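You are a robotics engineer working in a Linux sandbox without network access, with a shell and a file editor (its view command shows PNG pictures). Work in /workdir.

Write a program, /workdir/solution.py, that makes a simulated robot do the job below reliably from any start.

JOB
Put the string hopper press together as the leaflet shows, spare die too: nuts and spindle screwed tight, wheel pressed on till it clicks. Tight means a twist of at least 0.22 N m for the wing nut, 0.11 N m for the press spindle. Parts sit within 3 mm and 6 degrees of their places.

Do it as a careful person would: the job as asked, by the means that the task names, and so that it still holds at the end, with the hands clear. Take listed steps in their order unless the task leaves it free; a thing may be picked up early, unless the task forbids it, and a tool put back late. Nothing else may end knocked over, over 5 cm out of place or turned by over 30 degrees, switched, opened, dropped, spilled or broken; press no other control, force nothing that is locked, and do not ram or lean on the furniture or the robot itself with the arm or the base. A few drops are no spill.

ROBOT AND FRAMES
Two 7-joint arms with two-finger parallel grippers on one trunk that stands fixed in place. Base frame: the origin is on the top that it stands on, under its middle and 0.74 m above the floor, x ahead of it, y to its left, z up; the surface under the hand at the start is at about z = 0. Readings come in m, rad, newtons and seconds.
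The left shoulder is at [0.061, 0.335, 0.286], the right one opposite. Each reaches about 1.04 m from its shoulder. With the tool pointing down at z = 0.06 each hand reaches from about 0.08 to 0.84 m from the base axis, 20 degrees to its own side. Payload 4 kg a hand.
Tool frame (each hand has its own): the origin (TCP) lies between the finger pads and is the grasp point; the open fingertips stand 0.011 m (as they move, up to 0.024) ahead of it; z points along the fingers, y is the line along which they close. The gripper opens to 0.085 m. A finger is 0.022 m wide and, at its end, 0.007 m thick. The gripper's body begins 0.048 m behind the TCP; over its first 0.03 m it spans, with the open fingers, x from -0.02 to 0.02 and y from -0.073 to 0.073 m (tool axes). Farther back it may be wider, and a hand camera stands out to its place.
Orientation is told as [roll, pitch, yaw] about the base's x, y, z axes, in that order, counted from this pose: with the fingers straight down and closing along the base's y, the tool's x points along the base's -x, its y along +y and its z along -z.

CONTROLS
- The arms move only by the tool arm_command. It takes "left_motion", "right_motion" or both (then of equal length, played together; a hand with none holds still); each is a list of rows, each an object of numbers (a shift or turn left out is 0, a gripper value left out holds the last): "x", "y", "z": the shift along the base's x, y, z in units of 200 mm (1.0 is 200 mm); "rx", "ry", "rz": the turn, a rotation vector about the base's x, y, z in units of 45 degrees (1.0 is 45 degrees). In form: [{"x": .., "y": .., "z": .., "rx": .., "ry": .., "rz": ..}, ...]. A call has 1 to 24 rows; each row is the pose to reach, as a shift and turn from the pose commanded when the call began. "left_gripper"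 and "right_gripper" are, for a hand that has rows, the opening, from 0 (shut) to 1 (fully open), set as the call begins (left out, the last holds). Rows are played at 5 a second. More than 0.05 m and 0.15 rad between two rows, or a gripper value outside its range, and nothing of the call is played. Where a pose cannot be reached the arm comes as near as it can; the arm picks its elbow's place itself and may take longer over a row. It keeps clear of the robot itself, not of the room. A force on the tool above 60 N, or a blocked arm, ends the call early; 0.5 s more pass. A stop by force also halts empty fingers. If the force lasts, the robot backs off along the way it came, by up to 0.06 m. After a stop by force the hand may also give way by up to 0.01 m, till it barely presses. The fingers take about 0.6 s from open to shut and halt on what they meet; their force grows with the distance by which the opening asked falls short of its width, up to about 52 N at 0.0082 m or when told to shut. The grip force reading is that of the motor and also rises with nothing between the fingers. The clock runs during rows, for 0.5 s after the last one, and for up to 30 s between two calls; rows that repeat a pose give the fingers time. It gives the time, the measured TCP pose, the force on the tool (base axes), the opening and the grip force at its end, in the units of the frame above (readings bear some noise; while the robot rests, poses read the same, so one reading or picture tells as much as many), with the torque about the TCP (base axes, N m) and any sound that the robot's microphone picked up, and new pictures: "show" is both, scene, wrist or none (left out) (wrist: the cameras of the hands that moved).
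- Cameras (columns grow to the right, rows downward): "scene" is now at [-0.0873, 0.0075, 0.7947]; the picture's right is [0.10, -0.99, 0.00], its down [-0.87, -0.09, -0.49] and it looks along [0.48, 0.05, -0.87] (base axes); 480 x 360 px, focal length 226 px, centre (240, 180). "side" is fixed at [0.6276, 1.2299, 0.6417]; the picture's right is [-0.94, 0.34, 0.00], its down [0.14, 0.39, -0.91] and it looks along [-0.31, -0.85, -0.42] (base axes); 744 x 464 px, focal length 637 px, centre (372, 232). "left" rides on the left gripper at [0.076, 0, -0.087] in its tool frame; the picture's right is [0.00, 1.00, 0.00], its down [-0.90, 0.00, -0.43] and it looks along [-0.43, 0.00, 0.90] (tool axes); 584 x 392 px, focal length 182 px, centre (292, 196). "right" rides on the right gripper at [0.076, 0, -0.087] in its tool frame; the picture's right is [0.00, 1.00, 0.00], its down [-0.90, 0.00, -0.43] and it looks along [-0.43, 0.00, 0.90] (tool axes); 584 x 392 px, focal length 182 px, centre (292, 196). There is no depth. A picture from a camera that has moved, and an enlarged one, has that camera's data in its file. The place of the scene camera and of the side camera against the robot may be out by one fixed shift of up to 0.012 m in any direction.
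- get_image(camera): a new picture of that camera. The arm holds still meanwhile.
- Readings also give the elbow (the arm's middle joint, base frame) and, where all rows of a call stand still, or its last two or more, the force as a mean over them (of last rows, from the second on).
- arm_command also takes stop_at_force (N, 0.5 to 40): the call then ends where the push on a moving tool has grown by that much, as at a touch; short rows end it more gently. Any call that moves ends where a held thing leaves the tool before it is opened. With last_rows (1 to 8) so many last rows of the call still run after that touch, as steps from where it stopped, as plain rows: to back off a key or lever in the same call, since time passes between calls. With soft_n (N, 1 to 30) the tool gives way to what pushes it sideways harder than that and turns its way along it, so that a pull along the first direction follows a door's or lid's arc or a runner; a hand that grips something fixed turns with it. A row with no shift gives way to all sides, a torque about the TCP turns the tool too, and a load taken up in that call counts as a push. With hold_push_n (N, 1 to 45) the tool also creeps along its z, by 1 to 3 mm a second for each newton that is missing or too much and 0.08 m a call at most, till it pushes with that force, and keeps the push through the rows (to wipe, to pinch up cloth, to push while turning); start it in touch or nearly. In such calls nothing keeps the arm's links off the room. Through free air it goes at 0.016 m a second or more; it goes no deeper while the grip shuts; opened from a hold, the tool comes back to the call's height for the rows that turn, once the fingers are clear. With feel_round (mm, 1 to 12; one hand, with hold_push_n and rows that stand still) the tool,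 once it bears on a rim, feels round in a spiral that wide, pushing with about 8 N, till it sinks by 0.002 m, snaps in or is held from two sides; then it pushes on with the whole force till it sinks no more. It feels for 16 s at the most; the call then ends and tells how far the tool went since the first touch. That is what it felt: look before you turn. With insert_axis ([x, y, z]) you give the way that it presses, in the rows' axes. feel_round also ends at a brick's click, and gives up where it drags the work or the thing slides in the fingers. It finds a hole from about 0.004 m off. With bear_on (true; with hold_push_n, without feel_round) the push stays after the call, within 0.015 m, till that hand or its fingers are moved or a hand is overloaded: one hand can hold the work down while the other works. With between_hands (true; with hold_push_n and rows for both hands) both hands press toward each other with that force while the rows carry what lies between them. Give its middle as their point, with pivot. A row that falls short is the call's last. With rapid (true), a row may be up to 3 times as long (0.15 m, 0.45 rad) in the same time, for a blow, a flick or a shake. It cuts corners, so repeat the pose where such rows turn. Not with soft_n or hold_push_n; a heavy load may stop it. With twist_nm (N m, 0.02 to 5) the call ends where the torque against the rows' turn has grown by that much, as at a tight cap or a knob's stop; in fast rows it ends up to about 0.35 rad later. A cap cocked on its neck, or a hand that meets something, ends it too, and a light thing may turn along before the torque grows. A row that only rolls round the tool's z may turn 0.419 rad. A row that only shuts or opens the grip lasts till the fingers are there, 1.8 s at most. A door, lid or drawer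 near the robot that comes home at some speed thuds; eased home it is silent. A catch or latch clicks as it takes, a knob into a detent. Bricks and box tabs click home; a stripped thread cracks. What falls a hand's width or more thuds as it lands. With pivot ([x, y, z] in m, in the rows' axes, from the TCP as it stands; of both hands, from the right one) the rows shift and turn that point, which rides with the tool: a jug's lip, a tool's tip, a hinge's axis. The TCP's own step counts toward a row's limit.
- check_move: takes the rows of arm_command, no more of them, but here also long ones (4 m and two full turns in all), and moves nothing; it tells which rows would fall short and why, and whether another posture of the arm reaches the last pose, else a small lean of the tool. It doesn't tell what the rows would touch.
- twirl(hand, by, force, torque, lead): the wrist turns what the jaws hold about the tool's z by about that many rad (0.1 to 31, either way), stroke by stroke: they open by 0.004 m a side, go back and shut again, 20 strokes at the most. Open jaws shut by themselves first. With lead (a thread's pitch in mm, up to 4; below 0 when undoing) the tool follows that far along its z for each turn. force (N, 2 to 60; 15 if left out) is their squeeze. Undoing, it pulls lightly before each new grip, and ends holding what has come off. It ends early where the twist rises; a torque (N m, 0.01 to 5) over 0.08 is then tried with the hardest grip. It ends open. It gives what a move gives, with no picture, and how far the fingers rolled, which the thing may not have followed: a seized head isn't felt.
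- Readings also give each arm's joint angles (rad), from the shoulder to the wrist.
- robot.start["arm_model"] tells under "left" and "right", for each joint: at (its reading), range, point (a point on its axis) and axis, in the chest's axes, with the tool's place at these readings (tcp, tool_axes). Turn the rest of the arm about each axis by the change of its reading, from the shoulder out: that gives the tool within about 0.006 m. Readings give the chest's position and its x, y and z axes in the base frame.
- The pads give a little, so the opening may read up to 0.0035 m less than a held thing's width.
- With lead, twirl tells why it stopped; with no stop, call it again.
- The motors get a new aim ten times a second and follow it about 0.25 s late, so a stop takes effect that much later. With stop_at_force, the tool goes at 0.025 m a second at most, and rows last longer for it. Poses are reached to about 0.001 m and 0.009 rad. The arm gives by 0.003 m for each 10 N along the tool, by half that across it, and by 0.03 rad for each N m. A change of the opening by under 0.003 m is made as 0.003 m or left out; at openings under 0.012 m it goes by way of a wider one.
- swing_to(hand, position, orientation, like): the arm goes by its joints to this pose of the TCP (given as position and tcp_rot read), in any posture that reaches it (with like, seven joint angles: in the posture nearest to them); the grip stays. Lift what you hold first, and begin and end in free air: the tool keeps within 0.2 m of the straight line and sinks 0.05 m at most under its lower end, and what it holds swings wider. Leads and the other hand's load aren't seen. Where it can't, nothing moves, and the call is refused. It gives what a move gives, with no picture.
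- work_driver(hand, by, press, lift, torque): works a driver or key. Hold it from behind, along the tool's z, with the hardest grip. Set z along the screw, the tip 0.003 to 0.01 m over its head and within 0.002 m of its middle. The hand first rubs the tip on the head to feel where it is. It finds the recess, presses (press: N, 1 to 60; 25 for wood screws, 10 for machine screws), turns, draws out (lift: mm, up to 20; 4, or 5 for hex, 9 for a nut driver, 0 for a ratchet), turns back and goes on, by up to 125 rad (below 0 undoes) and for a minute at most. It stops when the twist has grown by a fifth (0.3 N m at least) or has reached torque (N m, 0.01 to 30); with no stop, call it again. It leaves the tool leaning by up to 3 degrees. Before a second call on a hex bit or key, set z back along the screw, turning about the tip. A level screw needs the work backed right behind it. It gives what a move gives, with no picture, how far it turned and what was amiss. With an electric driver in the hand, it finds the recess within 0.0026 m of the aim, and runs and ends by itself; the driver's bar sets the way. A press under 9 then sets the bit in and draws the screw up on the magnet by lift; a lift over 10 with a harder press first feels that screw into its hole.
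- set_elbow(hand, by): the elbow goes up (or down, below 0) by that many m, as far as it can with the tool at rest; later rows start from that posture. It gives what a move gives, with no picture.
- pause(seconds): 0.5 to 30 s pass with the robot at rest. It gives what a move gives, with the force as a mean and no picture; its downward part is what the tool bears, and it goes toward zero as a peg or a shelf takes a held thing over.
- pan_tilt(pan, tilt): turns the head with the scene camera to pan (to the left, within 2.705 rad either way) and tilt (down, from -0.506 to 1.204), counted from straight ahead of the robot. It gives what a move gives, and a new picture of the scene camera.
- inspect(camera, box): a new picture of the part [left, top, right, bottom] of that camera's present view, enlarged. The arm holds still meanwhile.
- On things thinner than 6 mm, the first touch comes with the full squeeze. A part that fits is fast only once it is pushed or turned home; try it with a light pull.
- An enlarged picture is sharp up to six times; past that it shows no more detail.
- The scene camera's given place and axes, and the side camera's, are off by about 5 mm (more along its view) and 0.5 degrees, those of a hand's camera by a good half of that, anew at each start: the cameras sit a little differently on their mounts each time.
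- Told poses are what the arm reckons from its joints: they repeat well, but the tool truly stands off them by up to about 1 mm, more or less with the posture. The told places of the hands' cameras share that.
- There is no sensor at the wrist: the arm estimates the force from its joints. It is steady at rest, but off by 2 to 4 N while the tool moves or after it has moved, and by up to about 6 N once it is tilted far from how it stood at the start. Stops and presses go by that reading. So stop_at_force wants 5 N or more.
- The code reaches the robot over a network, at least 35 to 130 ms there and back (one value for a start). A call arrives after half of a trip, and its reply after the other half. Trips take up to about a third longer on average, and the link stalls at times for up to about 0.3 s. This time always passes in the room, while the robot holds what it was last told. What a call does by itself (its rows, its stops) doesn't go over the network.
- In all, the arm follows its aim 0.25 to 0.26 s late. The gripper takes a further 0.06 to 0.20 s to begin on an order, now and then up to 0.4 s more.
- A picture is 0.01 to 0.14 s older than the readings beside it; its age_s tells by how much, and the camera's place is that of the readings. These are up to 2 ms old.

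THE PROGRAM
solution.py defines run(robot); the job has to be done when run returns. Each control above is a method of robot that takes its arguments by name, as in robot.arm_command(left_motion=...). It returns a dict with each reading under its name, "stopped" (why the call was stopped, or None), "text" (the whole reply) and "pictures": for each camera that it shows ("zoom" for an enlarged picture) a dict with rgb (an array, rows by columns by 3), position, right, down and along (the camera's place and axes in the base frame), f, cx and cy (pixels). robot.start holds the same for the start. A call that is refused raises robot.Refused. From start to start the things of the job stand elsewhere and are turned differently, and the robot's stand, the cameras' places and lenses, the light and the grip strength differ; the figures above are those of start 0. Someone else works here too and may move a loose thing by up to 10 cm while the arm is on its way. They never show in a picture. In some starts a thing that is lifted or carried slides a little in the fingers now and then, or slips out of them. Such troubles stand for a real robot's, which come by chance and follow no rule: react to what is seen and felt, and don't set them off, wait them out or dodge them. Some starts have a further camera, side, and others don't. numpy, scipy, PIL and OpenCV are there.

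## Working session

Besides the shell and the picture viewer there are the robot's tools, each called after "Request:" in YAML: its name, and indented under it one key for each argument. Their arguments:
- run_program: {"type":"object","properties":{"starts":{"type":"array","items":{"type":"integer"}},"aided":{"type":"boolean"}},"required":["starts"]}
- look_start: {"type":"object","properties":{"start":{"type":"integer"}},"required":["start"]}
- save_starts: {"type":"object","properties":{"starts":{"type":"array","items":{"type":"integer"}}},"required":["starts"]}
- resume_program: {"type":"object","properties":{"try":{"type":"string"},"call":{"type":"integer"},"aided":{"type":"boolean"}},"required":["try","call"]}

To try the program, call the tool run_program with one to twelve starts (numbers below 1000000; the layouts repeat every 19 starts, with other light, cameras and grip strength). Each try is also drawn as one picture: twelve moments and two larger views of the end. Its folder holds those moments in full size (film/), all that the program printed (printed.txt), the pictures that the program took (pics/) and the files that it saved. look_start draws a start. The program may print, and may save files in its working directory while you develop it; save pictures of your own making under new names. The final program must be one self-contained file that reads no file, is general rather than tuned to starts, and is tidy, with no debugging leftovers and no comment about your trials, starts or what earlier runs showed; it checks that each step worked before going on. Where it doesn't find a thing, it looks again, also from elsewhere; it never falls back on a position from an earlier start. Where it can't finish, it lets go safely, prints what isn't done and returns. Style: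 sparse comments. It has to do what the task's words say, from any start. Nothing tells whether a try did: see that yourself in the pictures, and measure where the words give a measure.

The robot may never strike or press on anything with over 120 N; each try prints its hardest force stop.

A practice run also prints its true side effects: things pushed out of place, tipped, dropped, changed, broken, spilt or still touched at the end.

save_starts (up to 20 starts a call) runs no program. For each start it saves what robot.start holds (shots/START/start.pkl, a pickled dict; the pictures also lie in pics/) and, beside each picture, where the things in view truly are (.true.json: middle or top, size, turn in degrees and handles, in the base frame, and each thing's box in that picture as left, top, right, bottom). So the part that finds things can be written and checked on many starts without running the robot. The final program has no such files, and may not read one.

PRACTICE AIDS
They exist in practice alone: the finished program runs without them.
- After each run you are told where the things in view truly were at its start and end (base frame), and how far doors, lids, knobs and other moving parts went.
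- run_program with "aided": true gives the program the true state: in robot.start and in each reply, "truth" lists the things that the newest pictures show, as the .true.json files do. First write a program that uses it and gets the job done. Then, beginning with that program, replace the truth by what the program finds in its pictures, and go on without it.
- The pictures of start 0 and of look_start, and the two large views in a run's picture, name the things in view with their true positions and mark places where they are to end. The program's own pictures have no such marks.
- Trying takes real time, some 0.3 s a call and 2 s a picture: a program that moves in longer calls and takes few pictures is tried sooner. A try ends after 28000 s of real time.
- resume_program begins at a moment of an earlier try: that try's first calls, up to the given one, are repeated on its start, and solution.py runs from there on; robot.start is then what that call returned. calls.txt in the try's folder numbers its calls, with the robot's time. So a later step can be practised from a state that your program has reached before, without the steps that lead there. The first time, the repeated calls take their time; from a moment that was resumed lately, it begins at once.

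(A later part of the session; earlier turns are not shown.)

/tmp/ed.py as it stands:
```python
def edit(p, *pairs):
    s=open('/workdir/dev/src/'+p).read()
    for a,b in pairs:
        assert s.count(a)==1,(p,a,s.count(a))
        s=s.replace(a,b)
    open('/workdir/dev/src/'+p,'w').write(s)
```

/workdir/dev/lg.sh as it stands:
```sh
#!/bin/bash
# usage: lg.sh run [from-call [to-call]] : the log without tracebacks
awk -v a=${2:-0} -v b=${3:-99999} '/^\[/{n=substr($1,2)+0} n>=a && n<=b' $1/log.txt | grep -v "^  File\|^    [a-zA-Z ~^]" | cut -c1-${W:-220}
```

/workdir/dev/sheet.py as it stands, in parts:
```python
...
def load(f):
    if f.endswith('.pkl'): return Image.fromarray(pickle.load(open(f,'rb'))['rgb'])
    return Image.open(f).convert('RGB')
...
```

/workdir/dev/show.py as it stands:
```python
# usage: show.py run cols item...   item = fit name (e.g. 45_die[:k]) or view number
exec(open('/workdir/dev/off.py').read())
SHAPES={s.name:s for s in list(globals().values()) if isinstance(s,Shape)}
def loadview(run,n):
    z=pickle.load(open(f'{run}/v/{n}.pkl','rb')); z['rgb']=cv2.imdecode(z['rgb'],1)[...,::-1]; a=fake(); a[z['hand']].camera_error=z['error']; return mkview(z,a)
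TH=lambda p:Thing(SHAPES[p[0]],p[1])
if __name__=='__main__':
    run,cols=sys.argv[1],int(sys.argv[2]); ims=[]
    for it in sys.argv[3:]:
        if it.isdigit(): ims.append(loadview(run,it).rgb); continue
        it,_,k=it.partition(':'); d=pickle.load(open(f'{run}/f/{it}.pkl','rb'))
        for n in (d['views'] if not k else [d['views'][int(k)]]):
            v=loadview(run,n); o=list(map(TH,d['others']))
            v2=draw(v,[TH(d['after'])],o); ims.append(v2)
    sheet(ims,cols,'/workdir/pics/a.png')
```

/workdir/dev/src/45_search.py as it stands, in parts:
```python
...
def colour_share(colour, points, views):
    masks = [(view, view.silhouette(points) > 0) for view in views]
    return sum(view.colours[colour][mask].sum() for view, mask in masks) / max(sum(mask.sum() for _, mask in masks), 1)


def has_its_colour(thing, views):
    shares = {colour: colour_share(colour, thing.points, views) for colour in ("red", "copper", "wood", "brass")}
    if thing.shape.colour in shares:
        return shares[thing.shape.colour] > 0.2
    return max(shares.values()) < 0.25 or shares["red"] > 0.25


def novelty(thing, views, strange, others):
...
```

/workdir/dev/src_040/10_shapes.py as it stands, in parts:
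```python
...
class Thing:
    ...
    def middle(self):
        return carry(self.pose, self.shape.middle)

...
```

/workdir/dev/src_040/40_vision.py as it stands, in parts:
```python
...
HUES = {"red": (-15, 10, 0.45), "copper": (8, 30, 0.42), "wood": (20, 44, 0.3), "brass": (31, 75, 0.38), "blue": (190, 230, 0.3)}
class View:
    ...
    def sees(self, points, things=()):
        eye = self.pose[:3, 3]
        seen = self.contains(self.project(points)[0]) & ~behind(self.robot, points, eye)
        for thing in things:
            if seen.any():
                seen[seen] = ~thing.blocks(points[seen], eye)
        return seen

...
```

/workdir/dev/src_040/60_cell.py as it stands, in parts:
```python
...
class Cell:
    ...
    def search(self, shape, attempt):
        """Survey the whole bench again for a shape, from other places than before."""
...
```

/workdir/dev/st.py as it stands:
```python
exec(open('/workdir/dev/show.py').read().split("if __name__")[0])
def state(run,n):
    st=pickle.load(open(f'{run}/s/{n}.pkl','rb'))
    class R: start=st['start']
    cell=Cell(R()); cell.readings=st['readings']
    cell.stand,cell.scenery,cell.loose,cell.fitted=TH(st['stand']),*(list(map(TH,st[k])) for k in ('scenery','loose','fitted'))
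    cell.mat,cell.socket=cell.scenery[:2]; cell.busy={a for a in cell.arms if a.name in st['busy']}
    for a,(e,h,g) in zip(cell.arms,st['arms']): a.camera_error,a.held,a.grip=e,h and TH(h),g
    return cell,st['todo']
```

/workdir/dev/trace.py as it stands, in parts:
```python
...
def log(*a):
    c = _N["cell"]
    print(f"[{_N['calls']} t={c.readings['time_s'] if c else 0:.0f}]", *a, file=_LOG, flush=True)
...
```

```bash
cd /workdir; W=200 dev/lg.sh runs/042_start76 108 222 | grep -av "gripper': 1.0\|STEP" | cut -c1-165 | grep -av "swing [lr]  " | head -80
```

```text
[108 t=196]     arm_c l [0 0 0 0 0 0] {'left_gripper': 0.682} -> [311.1  46.1 102. ] F [ 3.  -0.9  0.9] T [25. 49. 38.] o 58.5 ff 0.1 j7 -2.505  
[111 t=200] sight_loose short spacer [111] score 0.33 n 235 d [-2.6 -0.7 -0.3] r [ 1.1 -6.4  1.7] at [ 260.5 -207.9   21. ] tilt 90.0
[112 t=205]     arm_c l [-12.1  -1.7 -39.7   1.   -6.2   1.6] {'stop_at_force': 9} -> [ 259.8 -207.2   61.5] F [-0.3  0.   1.6] T [14. -5. 14.] o 58.5 ff 0.1 j7 -2.7
[113 t=205] sight_loose short spacer [113] score 0.09 n 134 d [-4.1  2.5 -0.1] r [ 0.   0.  -1.4] at [ 256.4 -205.3   20.9] tilt 90.0
[113 t=205] !!!! SETBACK the short spacer is not where it was seen
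[120 t=218] update hand wheel [118, 120] score 0.73 n 346 d [0.2 1.  1.5] r [ 0.1 -0.4  0.1] at [ 123.  -211.8   16.3] tilt 13.4
[120 t=218] update top bridge [118, 120] score 0.54 n 479 d [-0.5  0.9 -0.1] r [-0.   0.  -0.2] at [ 335.4 -273.9   30. ] tilt 0.0
[120 t=218] update wing nut [118, 120] score 0.64 n 159 d [-0.3  1.2  0.4] r [-0.3 -0.   0. ] at [ 233.7 -130.    19.2] tilt 90.0
[120 t=218] update short spacer [118, 120] score 0.23 n 91 d [-1.   1.6 -0. ] r [ 0.   0.  -0.8] at [ 259.5 -206.2   21. ] tilt 90.0
[120 t=218] find_parts ['short spacer'] [118, 120] cpu 1 
  found      short spacer 0.32 [ 270.7 -216.    28.3] tilt 58
[120 t=218] plan short spacer cpu 1.6 from [ 270.7 -216.    28.3] to press stand [340.3 -63.8  28. ] left 1.87 w 22 z [-0.77, 0.0, -0.64] at [12.5  0.  37.4]
[121 t=222]     arm_c l [0 0 0 0 0 0] {'left_gripper': 0.471} -> [284.  674.  357.6] F [ 2.3 -1.4  1. ] T [34. 26.  7.] o 40.5 ff 0.0 j7 -2.728  
[126 t=232] sight_loose short spacer [126] score 0.12 n 324 d [-0.4 -0.8 -0.5] r [-3.6 -0.7 -1.2] at [ 270.2 -216.7   27.8] tilt 61.7
[126 t=232] !!!! SETBACK the short spacer is not where it was seen
[133 t=246] update hand wheel [131, 133] score 0.75 n 334 d [-0.4  0.  -1.2] r [-0.1  0.2 -0.2] at [ 122.7 -211.8   15. ] tilt 13.3
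[133 t=246] update top bridge [131, 133] score 0.51 n 546 d [ 0.2  0.1 -0.3] r [-0.  -0.   0.1] at [ 335.6 -273.8   29.8] tilt 0.0
[133 t=246] update wing nut [131, 133] score 0.64 n 143 d [-0.1  0.1 -0.1] r [-0.2 -0.  -0. ] at [ 233.6 -129.9   19.1] tilt 90.0
[133 t=246] update short spacer [131, 133] score 0.31 n 159 d [ 0.5 -0.7 -0.8] r [ 2.   0.4 -0.1] at [ 271.1 -216.6   27.6] tilt 56.0
[133 t=246] find_parts ['short spacer'] [131, 133] cpu 1 
  found      short spacer 0.35 [ 270.8 -214.4   20.9] tilt 90
[133 t=246] plan short spacer cpu 0.9 from [ 270.8 -214.4   20.9] to press stand [340.3 -63.8  28. ] right 2.83 w 22 z [0.77, 0.0, -0.64] at [-15.5   0.   40. ]
[134 t=249]     arm_c r [0 0 0 0 0 0] {'right_gripper': 0.471} -> [ 245.7 -121.7  296.5] F [ 0.5 -1.5  0.3] T [ 30. -10. -10.] o 40.5 ff 0.1 j7 -2.002  
[137 t=253] sight_loose short spacer [137] score 0.30 n 234 d [ 0.8 -1.2 -0.1] r [-0. -0.  1.] at [ 271.6 -215.6   20.8] tilt 90.0
[138 t=257]     arm_c r [  4.9 -27.2 -30.1   0.   -0.1   0.8] {'stop_at_force': 9} -> [ 266.  -184.2   52.1] F [-0.9  0.4  2.6] T [34. -2. 16.] o 40.5 ff 0.0 j7 -2.2
[139 t=257] sight_loose short spacer [139] score 0.30 n 267 d [-0.1 -0.4 -0.6] r [-0.   0.  -1.4] at [ 271.5 -216.    20.2] tilt 90.0
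[140 t=261]     arm_c r [  2.2 -12.1 -16.3  -0.   -0.2  -1.1] {'stop_at_force': 9} -> [ 267.4 -196.5   36.1] F [-2.3  0.2  2. ] T [ 15. -34.  27.] o 40.5 ff 0.0 j7 -
[141 t=262]     arm_c r [ 0.8  0.2 -0.3  0.1  0.3 -0.1]  -> [ 268.6 -196.    36.5] F [-2.2  0.4  1.7] T [  7. -28.  16.] o 40.5 ff 0.0 j7 -2.246  
[142 t=263]     arm_c r [0 0 0 0 0 0] {'right_gripper': 0.0} -> [ 265.8 -202.9   39.4] F [ -3.9 -10.1  12.3] T [  9.  -8. -13.] o 0.0 ff 33.6 j7 -2.244  
[143 t=265]     arm_c r [0 0 0 0 0 0] {'right_gripper': 0.471} -> [ 265.9 -202.7   39.6] F [-0.2  0.4  0.6] T [ -1.  -5. -12.] o 39.9 ff 0.0 j7 -2.241  
[143 t=265] !!!! SETBACK the short spacer was not caught by the fingers
[144 t=267]     arm_c r [-3.8 25.8 30.3  0.   0.   0. ] {'stop_at_force': 12} -> [ 265.2 -169.4   66.2] F [-0.6 -0.2  1.4] T [  7. -20.   1.] o 39.9 ff 0.1 j7 -2.269
[150 t=273] update hand wheel [148, 150] score 0.76 n 331 d [ 0.7 -0.7 -0.4] r [-0.2  0.1  0.2] at [ 123.3 -212.6   14.6] tilt 13.2
[150 t=273] update top bridge [148, 150] score 0.55 n 635 d [ 0.6 -0.9  0.3] r [-0.  -0.   0.1] at [ 336.3 -274.7   30.1] tilt 0.0
[150 t=273] update wing nut [148, 150] score 0.67 n 135 d [ 1.2 -4.  -0.2] r [11.5  1.9  0.6] at [ 234.8 -133.9   18.8] tilt 90.0
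[150 t=273] update short spacer [148, 150] score 0.39 n 123 d [0.7 0.7 0.7] r [0.  0.  0.4] at [ 272.2 -215.3   21. ] tilt 90.0
[150 t=273] find_parts ['short spacer'] [148, 150] cpu 1 
  found      short spacer 0.39 [ 272.2 -215.3   21. ] tilt 90
[150 t=273] plan short spacer cpu 0.8 from [ 272.2 -215.3   21. ] to press stand [340.3 -63.8  28. ] right 3.03 w 22 z [0.77, 0.0, -0.64] at [-15.5   0.   33. ]
[151 t=277]     arm_c r [0 0 0 0 0 0] {'right_gripper': 0.471} -> [ 315.5 -140.3  296.2] F [ 0.  -0.9  2.9] T [ 30. -14. -21.] o 39.9 ff 0.0 j7 -2.534  
[154 t=281] sight_loose short spacer [154] score 0.30 n 244 d [-0.5 -0.6 -0.5] r [-0.  -0.   0.4] at [ 271.7 -215.9   20.5] tilt 90.0
[155 t=285]     arm_c r [  4.2 -26.  -30.6   0.2  -0.1   0.3] {'stop_at_force': 9} -> [ 267.3 -190.9   51.9] F [0.3 0.4 1.1] T [-2.  0. -5.] o 39.9 ff 0.0 j7 -2.239 
[156 t=285] sight_loose short spacer [156] score 0.30 n 268 d [-0.3 -0.2 -0.3] r [ 0.   0.  -0.5] at [ 271.4 -216.1   20.2] tilt 90.0
[157 t=289]     arm_c r [  1.9 -12.4 -16.2   0.2  -0.1  -0.2] {'stop_at_force': 9} -> [ 269.3 -203.7   35.4] F [-1.5  1.1  1.7] T [ 8. -9. 12.] o 39.9 ff 0.1 j7 -2.2
[158 t=290]     arm_c r [-0.1  0.4  0.3 -0.3  0.3 -0.2]  -> [ 269.8 -202.4   36.3] F [-1.4  1.2  2.3] T [ -6. -18.   1.] o 39.9 ff 0.1 j7 -2.246  
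[159 t=290]     arm_c r [-0.6 -0.9 -0.6 -0.3 -0.1 -0.2]  -> [ 268.5 -203.4   35.3] F [-1.9  0.6  2.3] T [ 18. -27.  14.] o 39.9 ff 0.0 j7 -2.25  
[160 t=292]     arm_c r [0 0 0 0 0 0] {'right_gripper': 0.0} -> [ 267.6 -205.4   36.3] F [-2.6 -3.   5.3] T [ 32. -24.  16.] o 0.0 ff 35.0 j7 -2.25  
[161 t=293]     arm_c r [0 0 0 0 0 0] {'right_gripper': 0.471} -> [ 267.6 -205.4   36.3] F [-1.3 -0.4  2.1] T [ 33. -26.  16.] o 39.9 ff 0.1 j7 -2.248  
[161 t=293] !!!! SETBACK the short spacer was not caught by the fingers
[162 t=296]     arm_c r [-4.1 25.6 30.5  0.   0.   0. ] {'stop_at_force': 12} -> [ 264.4 -177.7   66.3] F [-0.4 -0.4  0.3] T [  0. -22.  -5.] o 39.9 ff 0.1 j7 -2.255
[167 t=301] update hand wheel [165, 167] score 0.71 n 335 d [-0.4  0.5 -0.9] r [0.5 0.2 0.1] at [ 122.9 -212.1   13.7] tilt 13.0
[167 t=301] update top bridge [165, 167] score 0.51 n 633 d [ 0.   0.4 -0.3] r [ 0.   0.  -0.1] at [ 336.3 -274.2   29.8] tilt 0.0
[167 t=301] update wing nut [165, 167] score 0.63 n 145 d [0.1 0.5 0.1] r [ 6.   1.  -0.4] at [ 235.  -133.4   18.9] tilt 90.0
[167 t=301] update short spacer [165, 167] score 0.36 n 117 d [0.6 1.5 0.8] r [-0.  -0.   0.4] at [ 272.  -214.7   21. ] tilt 90.0
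[167 t=301] find_parts ['short spacer'] [165, 167] cpu 1 
  found      short spacer 0.36 [ 272.  -214.7   21. ] tilt 90
[167 t=301] plan short spacer cpu 0.3 from [ 272.  -214.7   21. ] to SNATCH left 1.18 w 29 z [-0.0, -1.0, 0.0] at [-0.  16.8 20. ]
[168 t=303]     arm_c l [0 0 0 0 0 0] {'left_gripper': 0.456} -> [284.  673.7 357.7] F [-0.1 -2.9  2.1] T [50. -8. 10.] o 40.5 ff 0.0 j7 -2.728  
[172 t=313] sight_loose short spacer [172] score 0.28 n 198 d [-0.9 -0.1 -0.2] r [ 0.   0.  -0.3] at [ 271.1 -214.8   20.7] tilt 90.0
[173 t=318]     arm_c l [ -0.2   0.  -40.    0.1  -0.   -0.3] {'stop_at_force': 9} -> [ 271.6 -215.2   58.1] F [-0.3  0.8  2.7] T [ 2. -2.  0.] o 40.5 ff 0.0 j7 -2.6
[174 t=318] sight_loose short spacer [174] score 0.32 n 192 d [-0.4  0.3  0. ] r [-0. -0.  0.] at [ 270.7 -214.5   20.8] tilt 90.0
[175 t=322]     arm_c l [ -0.9   0.7 -20.5   0.    0.    0.1] {'stop_at_force': 9} -> [ 271.  -214.    36.6] F [ 1.8 -0.6  1.7] T [17. 17. 10.] o 40.5 ff 0.1 j7 -2.6
[176 t=322]     arm_c l [-0.3 -0.5  1.  -0.1 -0.1  0.1]  -> [ 270.8 -215.    38.2] F [ 2.1 -1.2  1.4] T [21. 32. -1.] o 40.5 ff 0.0 j7 -2.667  
[177 t=324]     arm_c l [0 0 0 0 0 0] {'left_gripper': 0.0} -> [ 270.8 -215.    38.1] F [ 1.3 -0.7  1.9] T [15. 22. -1.] o 0.0 ff 32.4 j7 -2.674  
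[178 t=325]     arm_c l [0 0 0 0 0 0] {'left_gripper': 0.456} -> [ 270.8 -215.    38.1] F [ 1.3 -0.7  1.9] T [14. 22. -1.] o 38.8 ff 0.0 j7 -2.674  
[178 t=325] !!!! SETBACK the short spacer was not caught by the fingers
[179 t=327]     arm_c l [ 0.  0. 40.  0.  0.  0.] {'stop_at_force': 12} -> [ 270.8 -214.6   78.3] F [1.4 0.  1.7] T [ 8.  2. -4.] o 38.8 ff 0.0 j7 -2.677  
[186 t=338] update hand wheel [184, 186] score 0.75 n 335 d [-0.1  0.2  1.1] r [-0.2 -0.2 -0.1] at [ 122.8 -211.9   14.8] tilt 13.2
[186 t=338] update top bridge [184, 186] score 0.50 n 542 d [-0.4  0.4  0. ] r [-0. -0. -0.] at [ 335.9 -273.9   29.8] tilt 0.0
[186 t=338] update wing nut [184, 186] score 0.66 n 140 d [-0.4  0.2  0.1] r [ 0.9  0.1 -0.3] at [ 234.5 -133.2   18.9] tilt 90.0
[186 t=338] update short spacer [184, 186] score 0.37 n 112 d [0.4 0.2 0.2] r [-0.  -0.  -0.2] at [ 271.1 -214.2   21. ] tilt 90.0
[186 t=338] find_parts ['short spacer'] [184, 186] cpu 1 
  found      short spacer 0.36 [ 271.1 -214.3   21. ] tilt 90
[186 t=338] plan short spacer cpu 0.9 from [ 271.1 -214.3   21. ] to press stand [340.3 -63.8  28. ] right 2.95 w 22 z [0.64, 0.0, -0.77] at [-13.    0.   35.5]
[187 t=341]     arm_c r [0 0 0 0 0 0] {'right_gripper': 0.471} -> [ 245.6 -120.8  296.7] F [ 0.4 -0.4  0.9] T [ -2.  -4. -23.] o 40.5 ff 0.1 j7 -2.009  
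[190 t=345] sight_loose short spacer [190] score 0.34 n 204 d [ 0.8 -0.9  0.2] r [-0.   0.   1.2] at [ 271.9 -215.3   21.1] tilt 90.0
[191 t=347]     arm_c r [  4.8 -31.2 -24.6   0.3  -0.1   1.3] {'stop_at_force': 9} -> [ 265.6 -185.3   48. ] F [ 0.3 -0.2  0.1] T [-10.   4.  -6.] o 40.5 ff 0.1 j7 -
[192 t=347] sight_loose short spacer [192] score 0.25 n 240 d [-0.2 -0.7 -1.1] r [ 0.  -0.  -0.6] at [ 271.7 -216.    20.1] tilt 90.0
[192 t=347] !!!! SETBACK the short spacer is not where it was seen
[198 t=356] update hand wheel [196, 198] score 0.75 n 327 d [ 0.2 -0.7 -0.6] r [-0.1  0.1  0.1] at [ 123.  -212.5   14.2] tilt 13.1
```

```bash
cd /workdir; grep -a "found      short\|find_parts" runs/042_start76/log.txt | head -20 | cut -c1-120; python3 dev/show.py runs/042_start76 2 111_spacer 137_spacer 150_spacer:0 174_spacer
```

```text
[32 t=53] find_parts 15 [3, 5, 7, 10, 12, 14] cpu 23 
  found      short spacer 0.63 [234.4 442.9  30.1] tilt 0 
  found      short spacer 0.41 [ 263.1 -207.2   21.2] tilt 96 
  found      short spacer 0.36 [98.9 85.1 11. ] tilt 90 
  found      short spacer 0.35 [ 380.7 -329.7   21. ] tilt 90 
  found      short spacer 0.34 [ 313.1 -410.8   20.9] tilt 90
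[120 t=218] find_parts ['short spacer'] [118, 120] cpu 1 
  found      short spacer 0.32 [ 270.7 -216.    28.3] tilt 58
[133 t=246] find_parts ['short spacer'] [131, 133] cpu 1 
  found      short spacer 0.35 [ 270.8 -214.4   20.9] tilt 90
[150 t=273] find_parts ['short spacer'] [148, 150] cpu 1 
  found      short spacer 0.39 [ 272.2 -215.3   21. ] tilt 90
[167 t=301] find_parts ['short spacer'] [165, 167] cpu 1 
  found      short spacer 0.36 [ 272.  -214.7   21. ] tilt 90
[186 t=338] find_parts ['short spacer'] [184, 186] cpu 1 
  found      short spacer 0.36 [ 271.1 -214.3   21. ] tilt 90
[198 t=356] find_parts ['short spacer'] [196, 198] cpu 0
[214 t=378] find_parts ['press spindle', 'long spacer', 'short spacer'] [202, 204, 206, 210, 212, 214] cpu 14 
  found      short spacer 0.48 [95.5 78.5 16.2] tilt 72 
  found      short spacer 0.34 [ 350.8 -387.2   20.1] tilt 83 
```

View /workdir/pics/a.png

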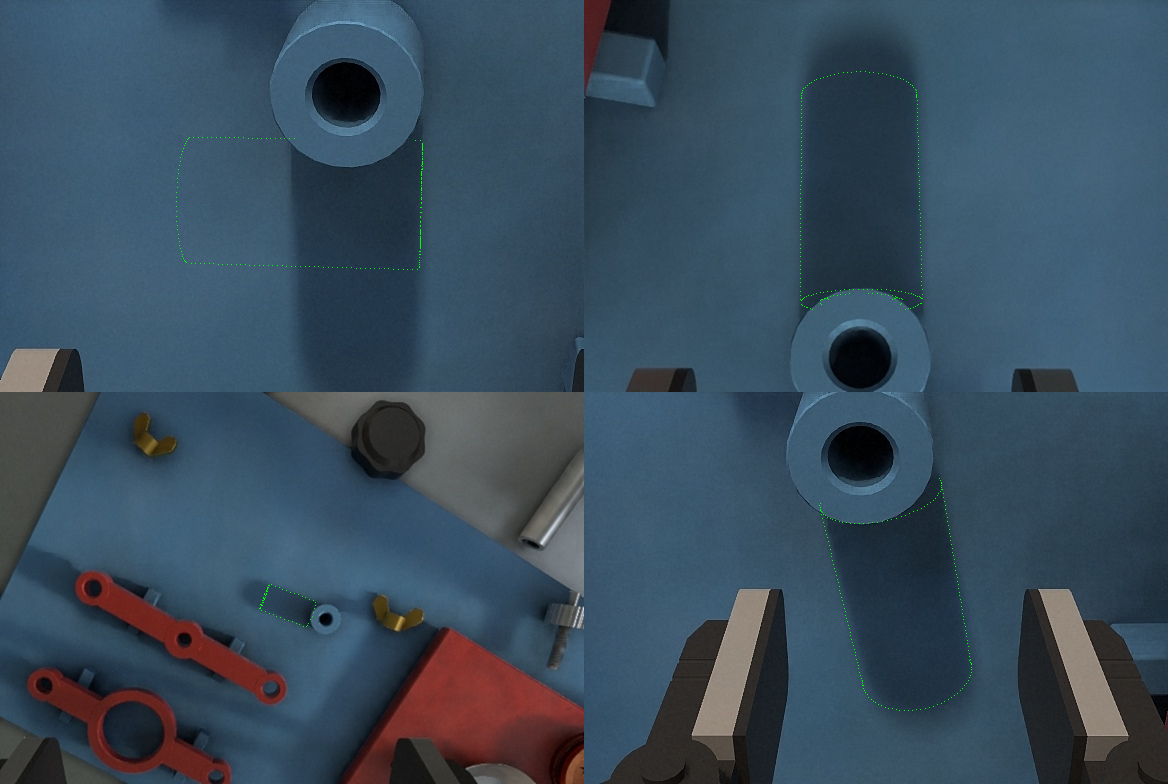

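```bash
cd /tmp/scratch; cat > m7.py <<'E'
exec(open('/workdir/dev/st.py').read())
import os,re
rows=[]
for run in sorted(glob.glob('/workdir/runs/039_*')+glob.glob('/workdir/runs/04[02]_*')):
    L=open(run+'/log.txt',errors='ignore').read()
    m=re.search(r'find_parts 15 (\[[^\]]*\])',L); ns=eval(m.group(1))
    n0=min(int(f[:-4]) for f in os.listdir(run+'/s'))
    cell,todo=state(run,n0); views=[loadview(run,n) for n in ns]
    for v in views: v.arm.camera_error=[a for a in cell.arms if a.name==v.arm.name][0].camera_error
    for p in cell.loose:
        if p.shape.colour in ('steel','black'):
            close=[v for v in views if v.sees(p.middle[None])[0]]
            rows.append((colour_share('blue',p.points,close),run[-11:],p.shape.name,(p.middle*1e3).round(),'far'))
    for f in glob.glob(run+'/f/*_spacer.pkl')+glob.glob(run+'/f/*_spindle.pkl')+glob.glob(run+'/f/*_dish.pkl'):
        n=os.path.basename(f).split('_')[0]
        m=re.search(r'\[%s t=\d+\] sight_loose .* score (\S+)'%n,L)
        if m and float(m.group(1))>0.27:
            d=pickle.load(open(f,'rb')); p=TH(d['after'])
            rows.append((colour_share('blue',p.points,[loadview(run,d['views'][0])]),run[-11:],p.shape.name,(p.middle*1e3).round(),'near',n,m.group(1)))
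rows.sort(key=lambda r:-r[0])
print(len(rows))
for r in rows[:26]: print('%.2f'%r[0],*r[1:])
E
python3 m7.py
```

```text
708
1.00 042_start76 short spacer [ 263. -207.   21.] far
1.00 042_start76 short spacer [ 272. -216.   20.] near 154 0.30
1.00 042_start76 short spacer [ 272. -216.   20.] near 139 0.30
1.00 042_start76 short spacer [ 272. -216.   21.] near 137 0.30
1.00 042_start76 short spacer [ 272. -215.   21.] near 190 0.34
1.00 042_start76 short spacer [ 271. -215.   21.] near 172 0.28
1.00 042_start76 short spacer [ 271. -214.   21.] near 174 0.32
1.00 042_start76 short spacer [ 271. -216.   20.] near 156 0.30
1.00 042_start76 short spacer [ 261. -208.   21.] near 111 0.33
0.84 039_start49 short spacer [252. 138.  30.] near 110 0.58
0.82 040_start68 short spacer [252. 138.  30.] near 105 0.70
0.81 039_start49 short spacer [252. 137.  29.] near 108 0.66
0.81 040_start68 short spacer [252. 139.  30.] near 107 0.72
0.80 042_start79 short spacer [290. 197.  30.] near 80 0.68
0.80 040_start63 long spacer [314. 403.  50.] near 255 0.69
0.80 042_start75 short spacer [254. 232.  29.] near 131 0.78
0.80 039_start60 short spacer [290. 198.  30.] near 83 0.64
0.79 040_start69 short spacer [206. 245.  30.] near 112 0.74
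0.78 040_start69 long spacer [234. -80.  50.] far
0.77 042_start84 short spacer [241. 388.  30.] near 86 0.65
0.77 039_start49 press spindle [ 212. -440.   25.] near 557 0.50
0.77 039_start52 long spacer [245. 297.  50.] far
0.76 040_start63 long spacer [314. 402.  50.] near 253 0.72
0.76 040_start64 long spacer [287. 214.  49.] near 229 0.78
0.76 039_start60 press spindle [ 167. -225.   14.] near 628 0.45
0.76 040_start69 short spacer [205. 245.  30.] near 110 0.73
```

```bash
cd /workdir; cat > /tmp/scratch/e.py <<'E'
exec(open('/tmp/ed.py').read())
edit('45_search.py',
('''def has_its_colour(thing, views):
    shares = {colour: colour_share(colour, thing.points, views) for colour in ("red", "copper", "wood", "brass")}
    if thing.shape.colour in shares:
        return shares[thing.shape.colour] > 0.2
    return max(shares.values()) < 0.25 or shares["red"] > 0.25
''','''def has_its_colour(thing, views):
    """Steel mirrors much of the mat and of the stand, but only a shadow is all blue."""
    shares = {colour: colour_share(colour, thing.points, views) for colour in HUES}
    if thing.shape.colour in shares:
        return shares[thing.shape.colour] > 0.2
    return shares.pop("blue") < 0.95 and (max(shares.values()) < 0.25 or shares["red"] > 0.25)
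'''))
E
python3 /tmp/scratch/e.py; W=200 dev/lg.sh runs/042_start79 548 580 | grep -av "gripper': 1.0\|STEP" | cut -c1-175 | grep -av "swing [lr]  " | head -24; echo; W=200 dev/lg.sh runs/042_start81 157 180 | grep -av "gripper': 1.0\|STEP" | cut -c1-175 | grep -av "swing [lr]  " | head -16
```

```text
[548 t=998]     arm_c r [0 0 0 0 0 0] {'right_gripper': 0.588} -> [348.8 104.8 200.2] F [-0.8 -0.5  0.3] T [  0. -14.   2.] o 49.6 ff 0.1 j7 0.574  
[548 t=998] TWIST 0.73
[549 t=1001]     arm_c r [-0.2  0.3 60.   0.   0.   0. ] {'stop_at_force': 12} -> [348.9 104.8 260.9] F [-0.3 -1.7 -0.3] T [28.  8. 10.] o 49.6 ff 0.0 j7 0.529  
[550 t=1001] upright wing nut score 0.62 n 276 d [-0.1 -1.6 -0. ] foot 164.1 yaw 97 tilt 0.0
[550 t=1001] plan press spindle cpu 0.6 from [ 172.3 -226.5   25. ] to top bridge [365.1  25.9 161.5] right 1.94 w 30 z [-0.77, 0.0, -0.64] at [12.1  0.  54.1]
[551 t=1003]     arm_c r [0 0 0 0 0 0] {'right_gripper': 0.562} -> [348.8 105.  260.5] F [-0.4 -1.7 -0.3] T [28.  8. 10.] o 49.6 ff 0.2 j7 0.529  
[554 t=1007] sight_loose press spindle [554] score 0.14 n 332 d [ 4.  -3.  -0.7] r [0.  0.  8.9] at [ 176.3 -229.5   24.2] tilt 90.0
[554 t=1007] !!!! SETBACK the press spindle lies otherwise than it seemed from afar
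[554 t=1007] plan press spindle cpu 0.4 from [ 168.5 -224.8   14.7] to top bridge [365.1  25.9 161.5] right 2.70 w 30 z [-0.87, 0.0, -0.5] at [16.2  0.  53.4]
[555 t=1011]     arm_c r [0 0 0 0 0 0] {'right_gripper': 0.562} -> [ 233.5 -226.    82.9] F [-0.4 -0.1  1.4] T [10.  5.  6.] o 49.6 ff 0.0 j7 0.393  
[557 t=1012] sight_loose press spindle [557] score 0.54 n 367 d [-0.1  0.1  0. ] r [-0.   0.  -0.3] at [ 168.4 -224.8   14.7] tilt 90.0
[558 t=1015]     arm_c r [-20.3  -0.6 -34.9   0.2  -0.   -0.4] {'stop_at_force': 9} -> [ 199.5 -225.4   47.9] F [-0.6 -1.   1.7] T [ 0.  4. 19.] o 49.6 ff 0.1 j7 0.51  
[559 t=1015] sight_loose press spindle [559] score 0.50 n 336 d [ 0.5 -0.2  0.1] r [-0.  -0.  -0.4] at [ 168.9 -224.9   14.8] tilt 90.0
[560 t=1017]     arm_c r [ -9.3   0.3 -16.9  -0.3  -0.2  -0.4] {'stop_at_force': 9} -> [ 191.5 -225.1   33.4] F [-1.2  0.   3.7] T [ 21. -16.  -2.] o 47.3 ff 0.7 j7 0.553 STOP
[560 t=1017] !!!! SETBACK something is in the right hand's way
[565 t=1024] update hand wheel [563, 565] score 0.59 n 329 d [-0.1  0.6  0.4] r [-0.   0.   0.2] at [ 316.2 -281.5   19.2] tilt 0.0
[565 t=1024] update press spindle [563, 565] score 0.57 n 171 d [-0.7 -0.6  0.2] r [0.  0.  0.7] at [ 168.2 -225.6   15. ] tilt 90.0
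[565 t=1024] find_parts [] [563, 565] cpu 0
[565 t=1024] plan press spindle cpu 0.5 from [ 168.2 -225.6   15. ] to top bridge [365.1  25.9 161.5] right 2.91 w 30 z [-0.87, 0.0, -0.5] at [13.6  0.  51.9]
[566 t=1026]     arm_c r [0 0 0 0 0 0] {'right_gripper': 0.562} -> [ 225.7 -218.7  296.3] F [-0.9 -1.1  1.1] T [ 11. -17.  -4.] o 48.5 ff 0.1 j7 1.595  
[568 t=1030] sight_loose press spindle [568] score 0.55 n 367 d [ 0.1  0.7 -0.3] r [ 0.  -0.  -0.1] at [ 168.3 -224.9   14.7] tilt 90.0
[569 t=1032]     arm_c r [-20.5   0.5 -35.3   0.2   0.1  -0.2] {'stop_at_force': 9} -> [ 198.  -225.3   45.6] F [ 0.  -1.   1.8] T [19. 13.  7.] o 48.5 ff 0.1 j7 0.644  
[570 t=1032] sight_loose press spindle [570] score 0.51 n 332 d [ 0.8  0.  -0.1] r [ 0.  -0.  -0.2] at [ 169.  -224.9   14.5] tilt 90.0
[571 t=1034]     arm_c r [ -9.1   0.4 -17.4   0.1   0.1  -0.4] {'stop_at_force': 9} -> [ 188.7 -224.7   28.8] F [-1.3 -0.7  5.2] T [ 14. -13.   2.] o 48.5 ff 0.4 j7 0.696  

[157 t=276]     arm_c r [0 0 0 0 0 0] {'right_gripper': 0.906} -> [290.   22.4 140.4] F [ 0.5  0.9 -0.9] T [ 0. -9. -7.] o 77.2 ff 0.1 j7 -2.477  
[161 t=282] sight_loose noodle die [161] score 0.03 n 864 d [ 4.9 -1.6 -0.5] r [ 0. -0. -0.] at [160.5 390.8  18.8] tilt 0.0
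[161 t=282] !!!! SETBACK the noodle die lies otherwise than it seemed from afar
[161 t=282] plan noodle die cpu 0.5 from [172.8 386.8  37.3] to barrel bracket [290.6  22.4  68. ] left 4.00 w 59 z [-1.0, 0.0, -0.0] at [12.3  0.  15. ]
[162 t=288]     arm_c l [0 0 0 0 0 0] {'left_gripper': 0.906} -> [262.  665.9 357. ] F [ 0.2  1.5 -0.7] T [-30.  16.   1.] o 77.2 ff 0.0 j7 -0.623  
[168 t=302] sight_loose noodle die [168] score 0.07 n 885 d [-4.1 -2.5  1.7] r [ 3.9 10.2  4.9] at [168.8 384.3  39.1] tilt 42.3
[168 t=302] !!!! SETBACK the noodle die is not where it was seen
[173 t=312] update noodle die [171, 173] score 0.10 n 441 d [-5.1 -1.5  1. ] r [-0.2  5.6  4.2] at [167.7 385.3  38.3] tilt 46.6
[173 t=312] find_parts ['noodle die'] [171, 173] cpu 1 
  found      noodle die 0.70 [185.9 336.5  19. ] tilt 0
[173 t=312] plan noodle die cpu 0.4 from [185.9 336.5  19. ] to barrel bracket [290.6  22.4  68. ] right 2.75 w 59 z [0.0, 0.0, -1.0] at [ 0.   0.  30.3]
[174 t=314]     arm_c r [0 0 0 0 0 0] {'right_gripper': 0.906} -> [ 284.3 -673.8  358. ] F [ 0.4  0.3 -0.1] T [ 2. -5.  5.] o 77.2 ff 0.1 j7 -1.691  
[179 t=326] sight_loose noodle die [179] score 0.61 n 711 d [ 0.7 -0.8 -0.7] r [0. 0. 0.] at [186.6 335.7  18.3] tilt 0.0
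[180 t=328]     arm_c r [  0.1  -0.8 -41.2  -0.2   0.2   0.1] {'stop_at_force': 9} -> [186.9 335.7  58.7] F [-0.2  0.  -0.3] T [ -9. -12.  -1.] o 77.2 ff 0.0 j7 -2.121  
```

```bash
cd /workdir; ls dev dev/src; cat dev/build.sh; wc -l dev/src/*.py; grep -n "refine_widely" -r dev/src
```

```text
dev:
aid.py
ba.py
build.sh
cam0.pkl
collect1.py
collect2.py
collect3.py
fuzz.py
kin0.py
lg.sh
lib0.py
meas.py
off.py
plans.py
resume.sh
sheet.py
show.py
src
src_036
src_038
src_039
src_040
st.py
sum.sh
t1.py
t2.py
t3.py
trace.py

dev/src:
00_head.py
10_shapes.py
20_body.py
30_motion.py
40_vision.py
45_search.py
50_grips.py
60_cell.py
65_planning.py
70_handling.py
75_fastening.py
80_job.py
#!/bin/bash
# usage: build.sh [extra files...]
cd /workdir; cat dev/src/*.py "$@" > solution.py; python3 -m py_compile solution.py
   123 dev/src/00_head.py
   251 dev/src/10_shapes.py
   161 dev/src/20_body.py
   318 dev/src/30_motion.py
   207 dev/src/40_vision.py
   193 dev/src/45_search.py
   181 dev/src/50_grips.py
   168 dev/src/60_cell.py
   180 dev/src/65_planning.py
   238 dev/src/70_handling.py
    94 dev/src/75_fastening.py
   169 dev/src/80_job.py
  2283 total
dev/src/70_handling.py:13:    if view and seen.score < 0.33 and (leaning := refine_widely(part, view, others)).score > SURE:
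dev/src/45_search.py:123:def refine_widely(thing, view, others):
```

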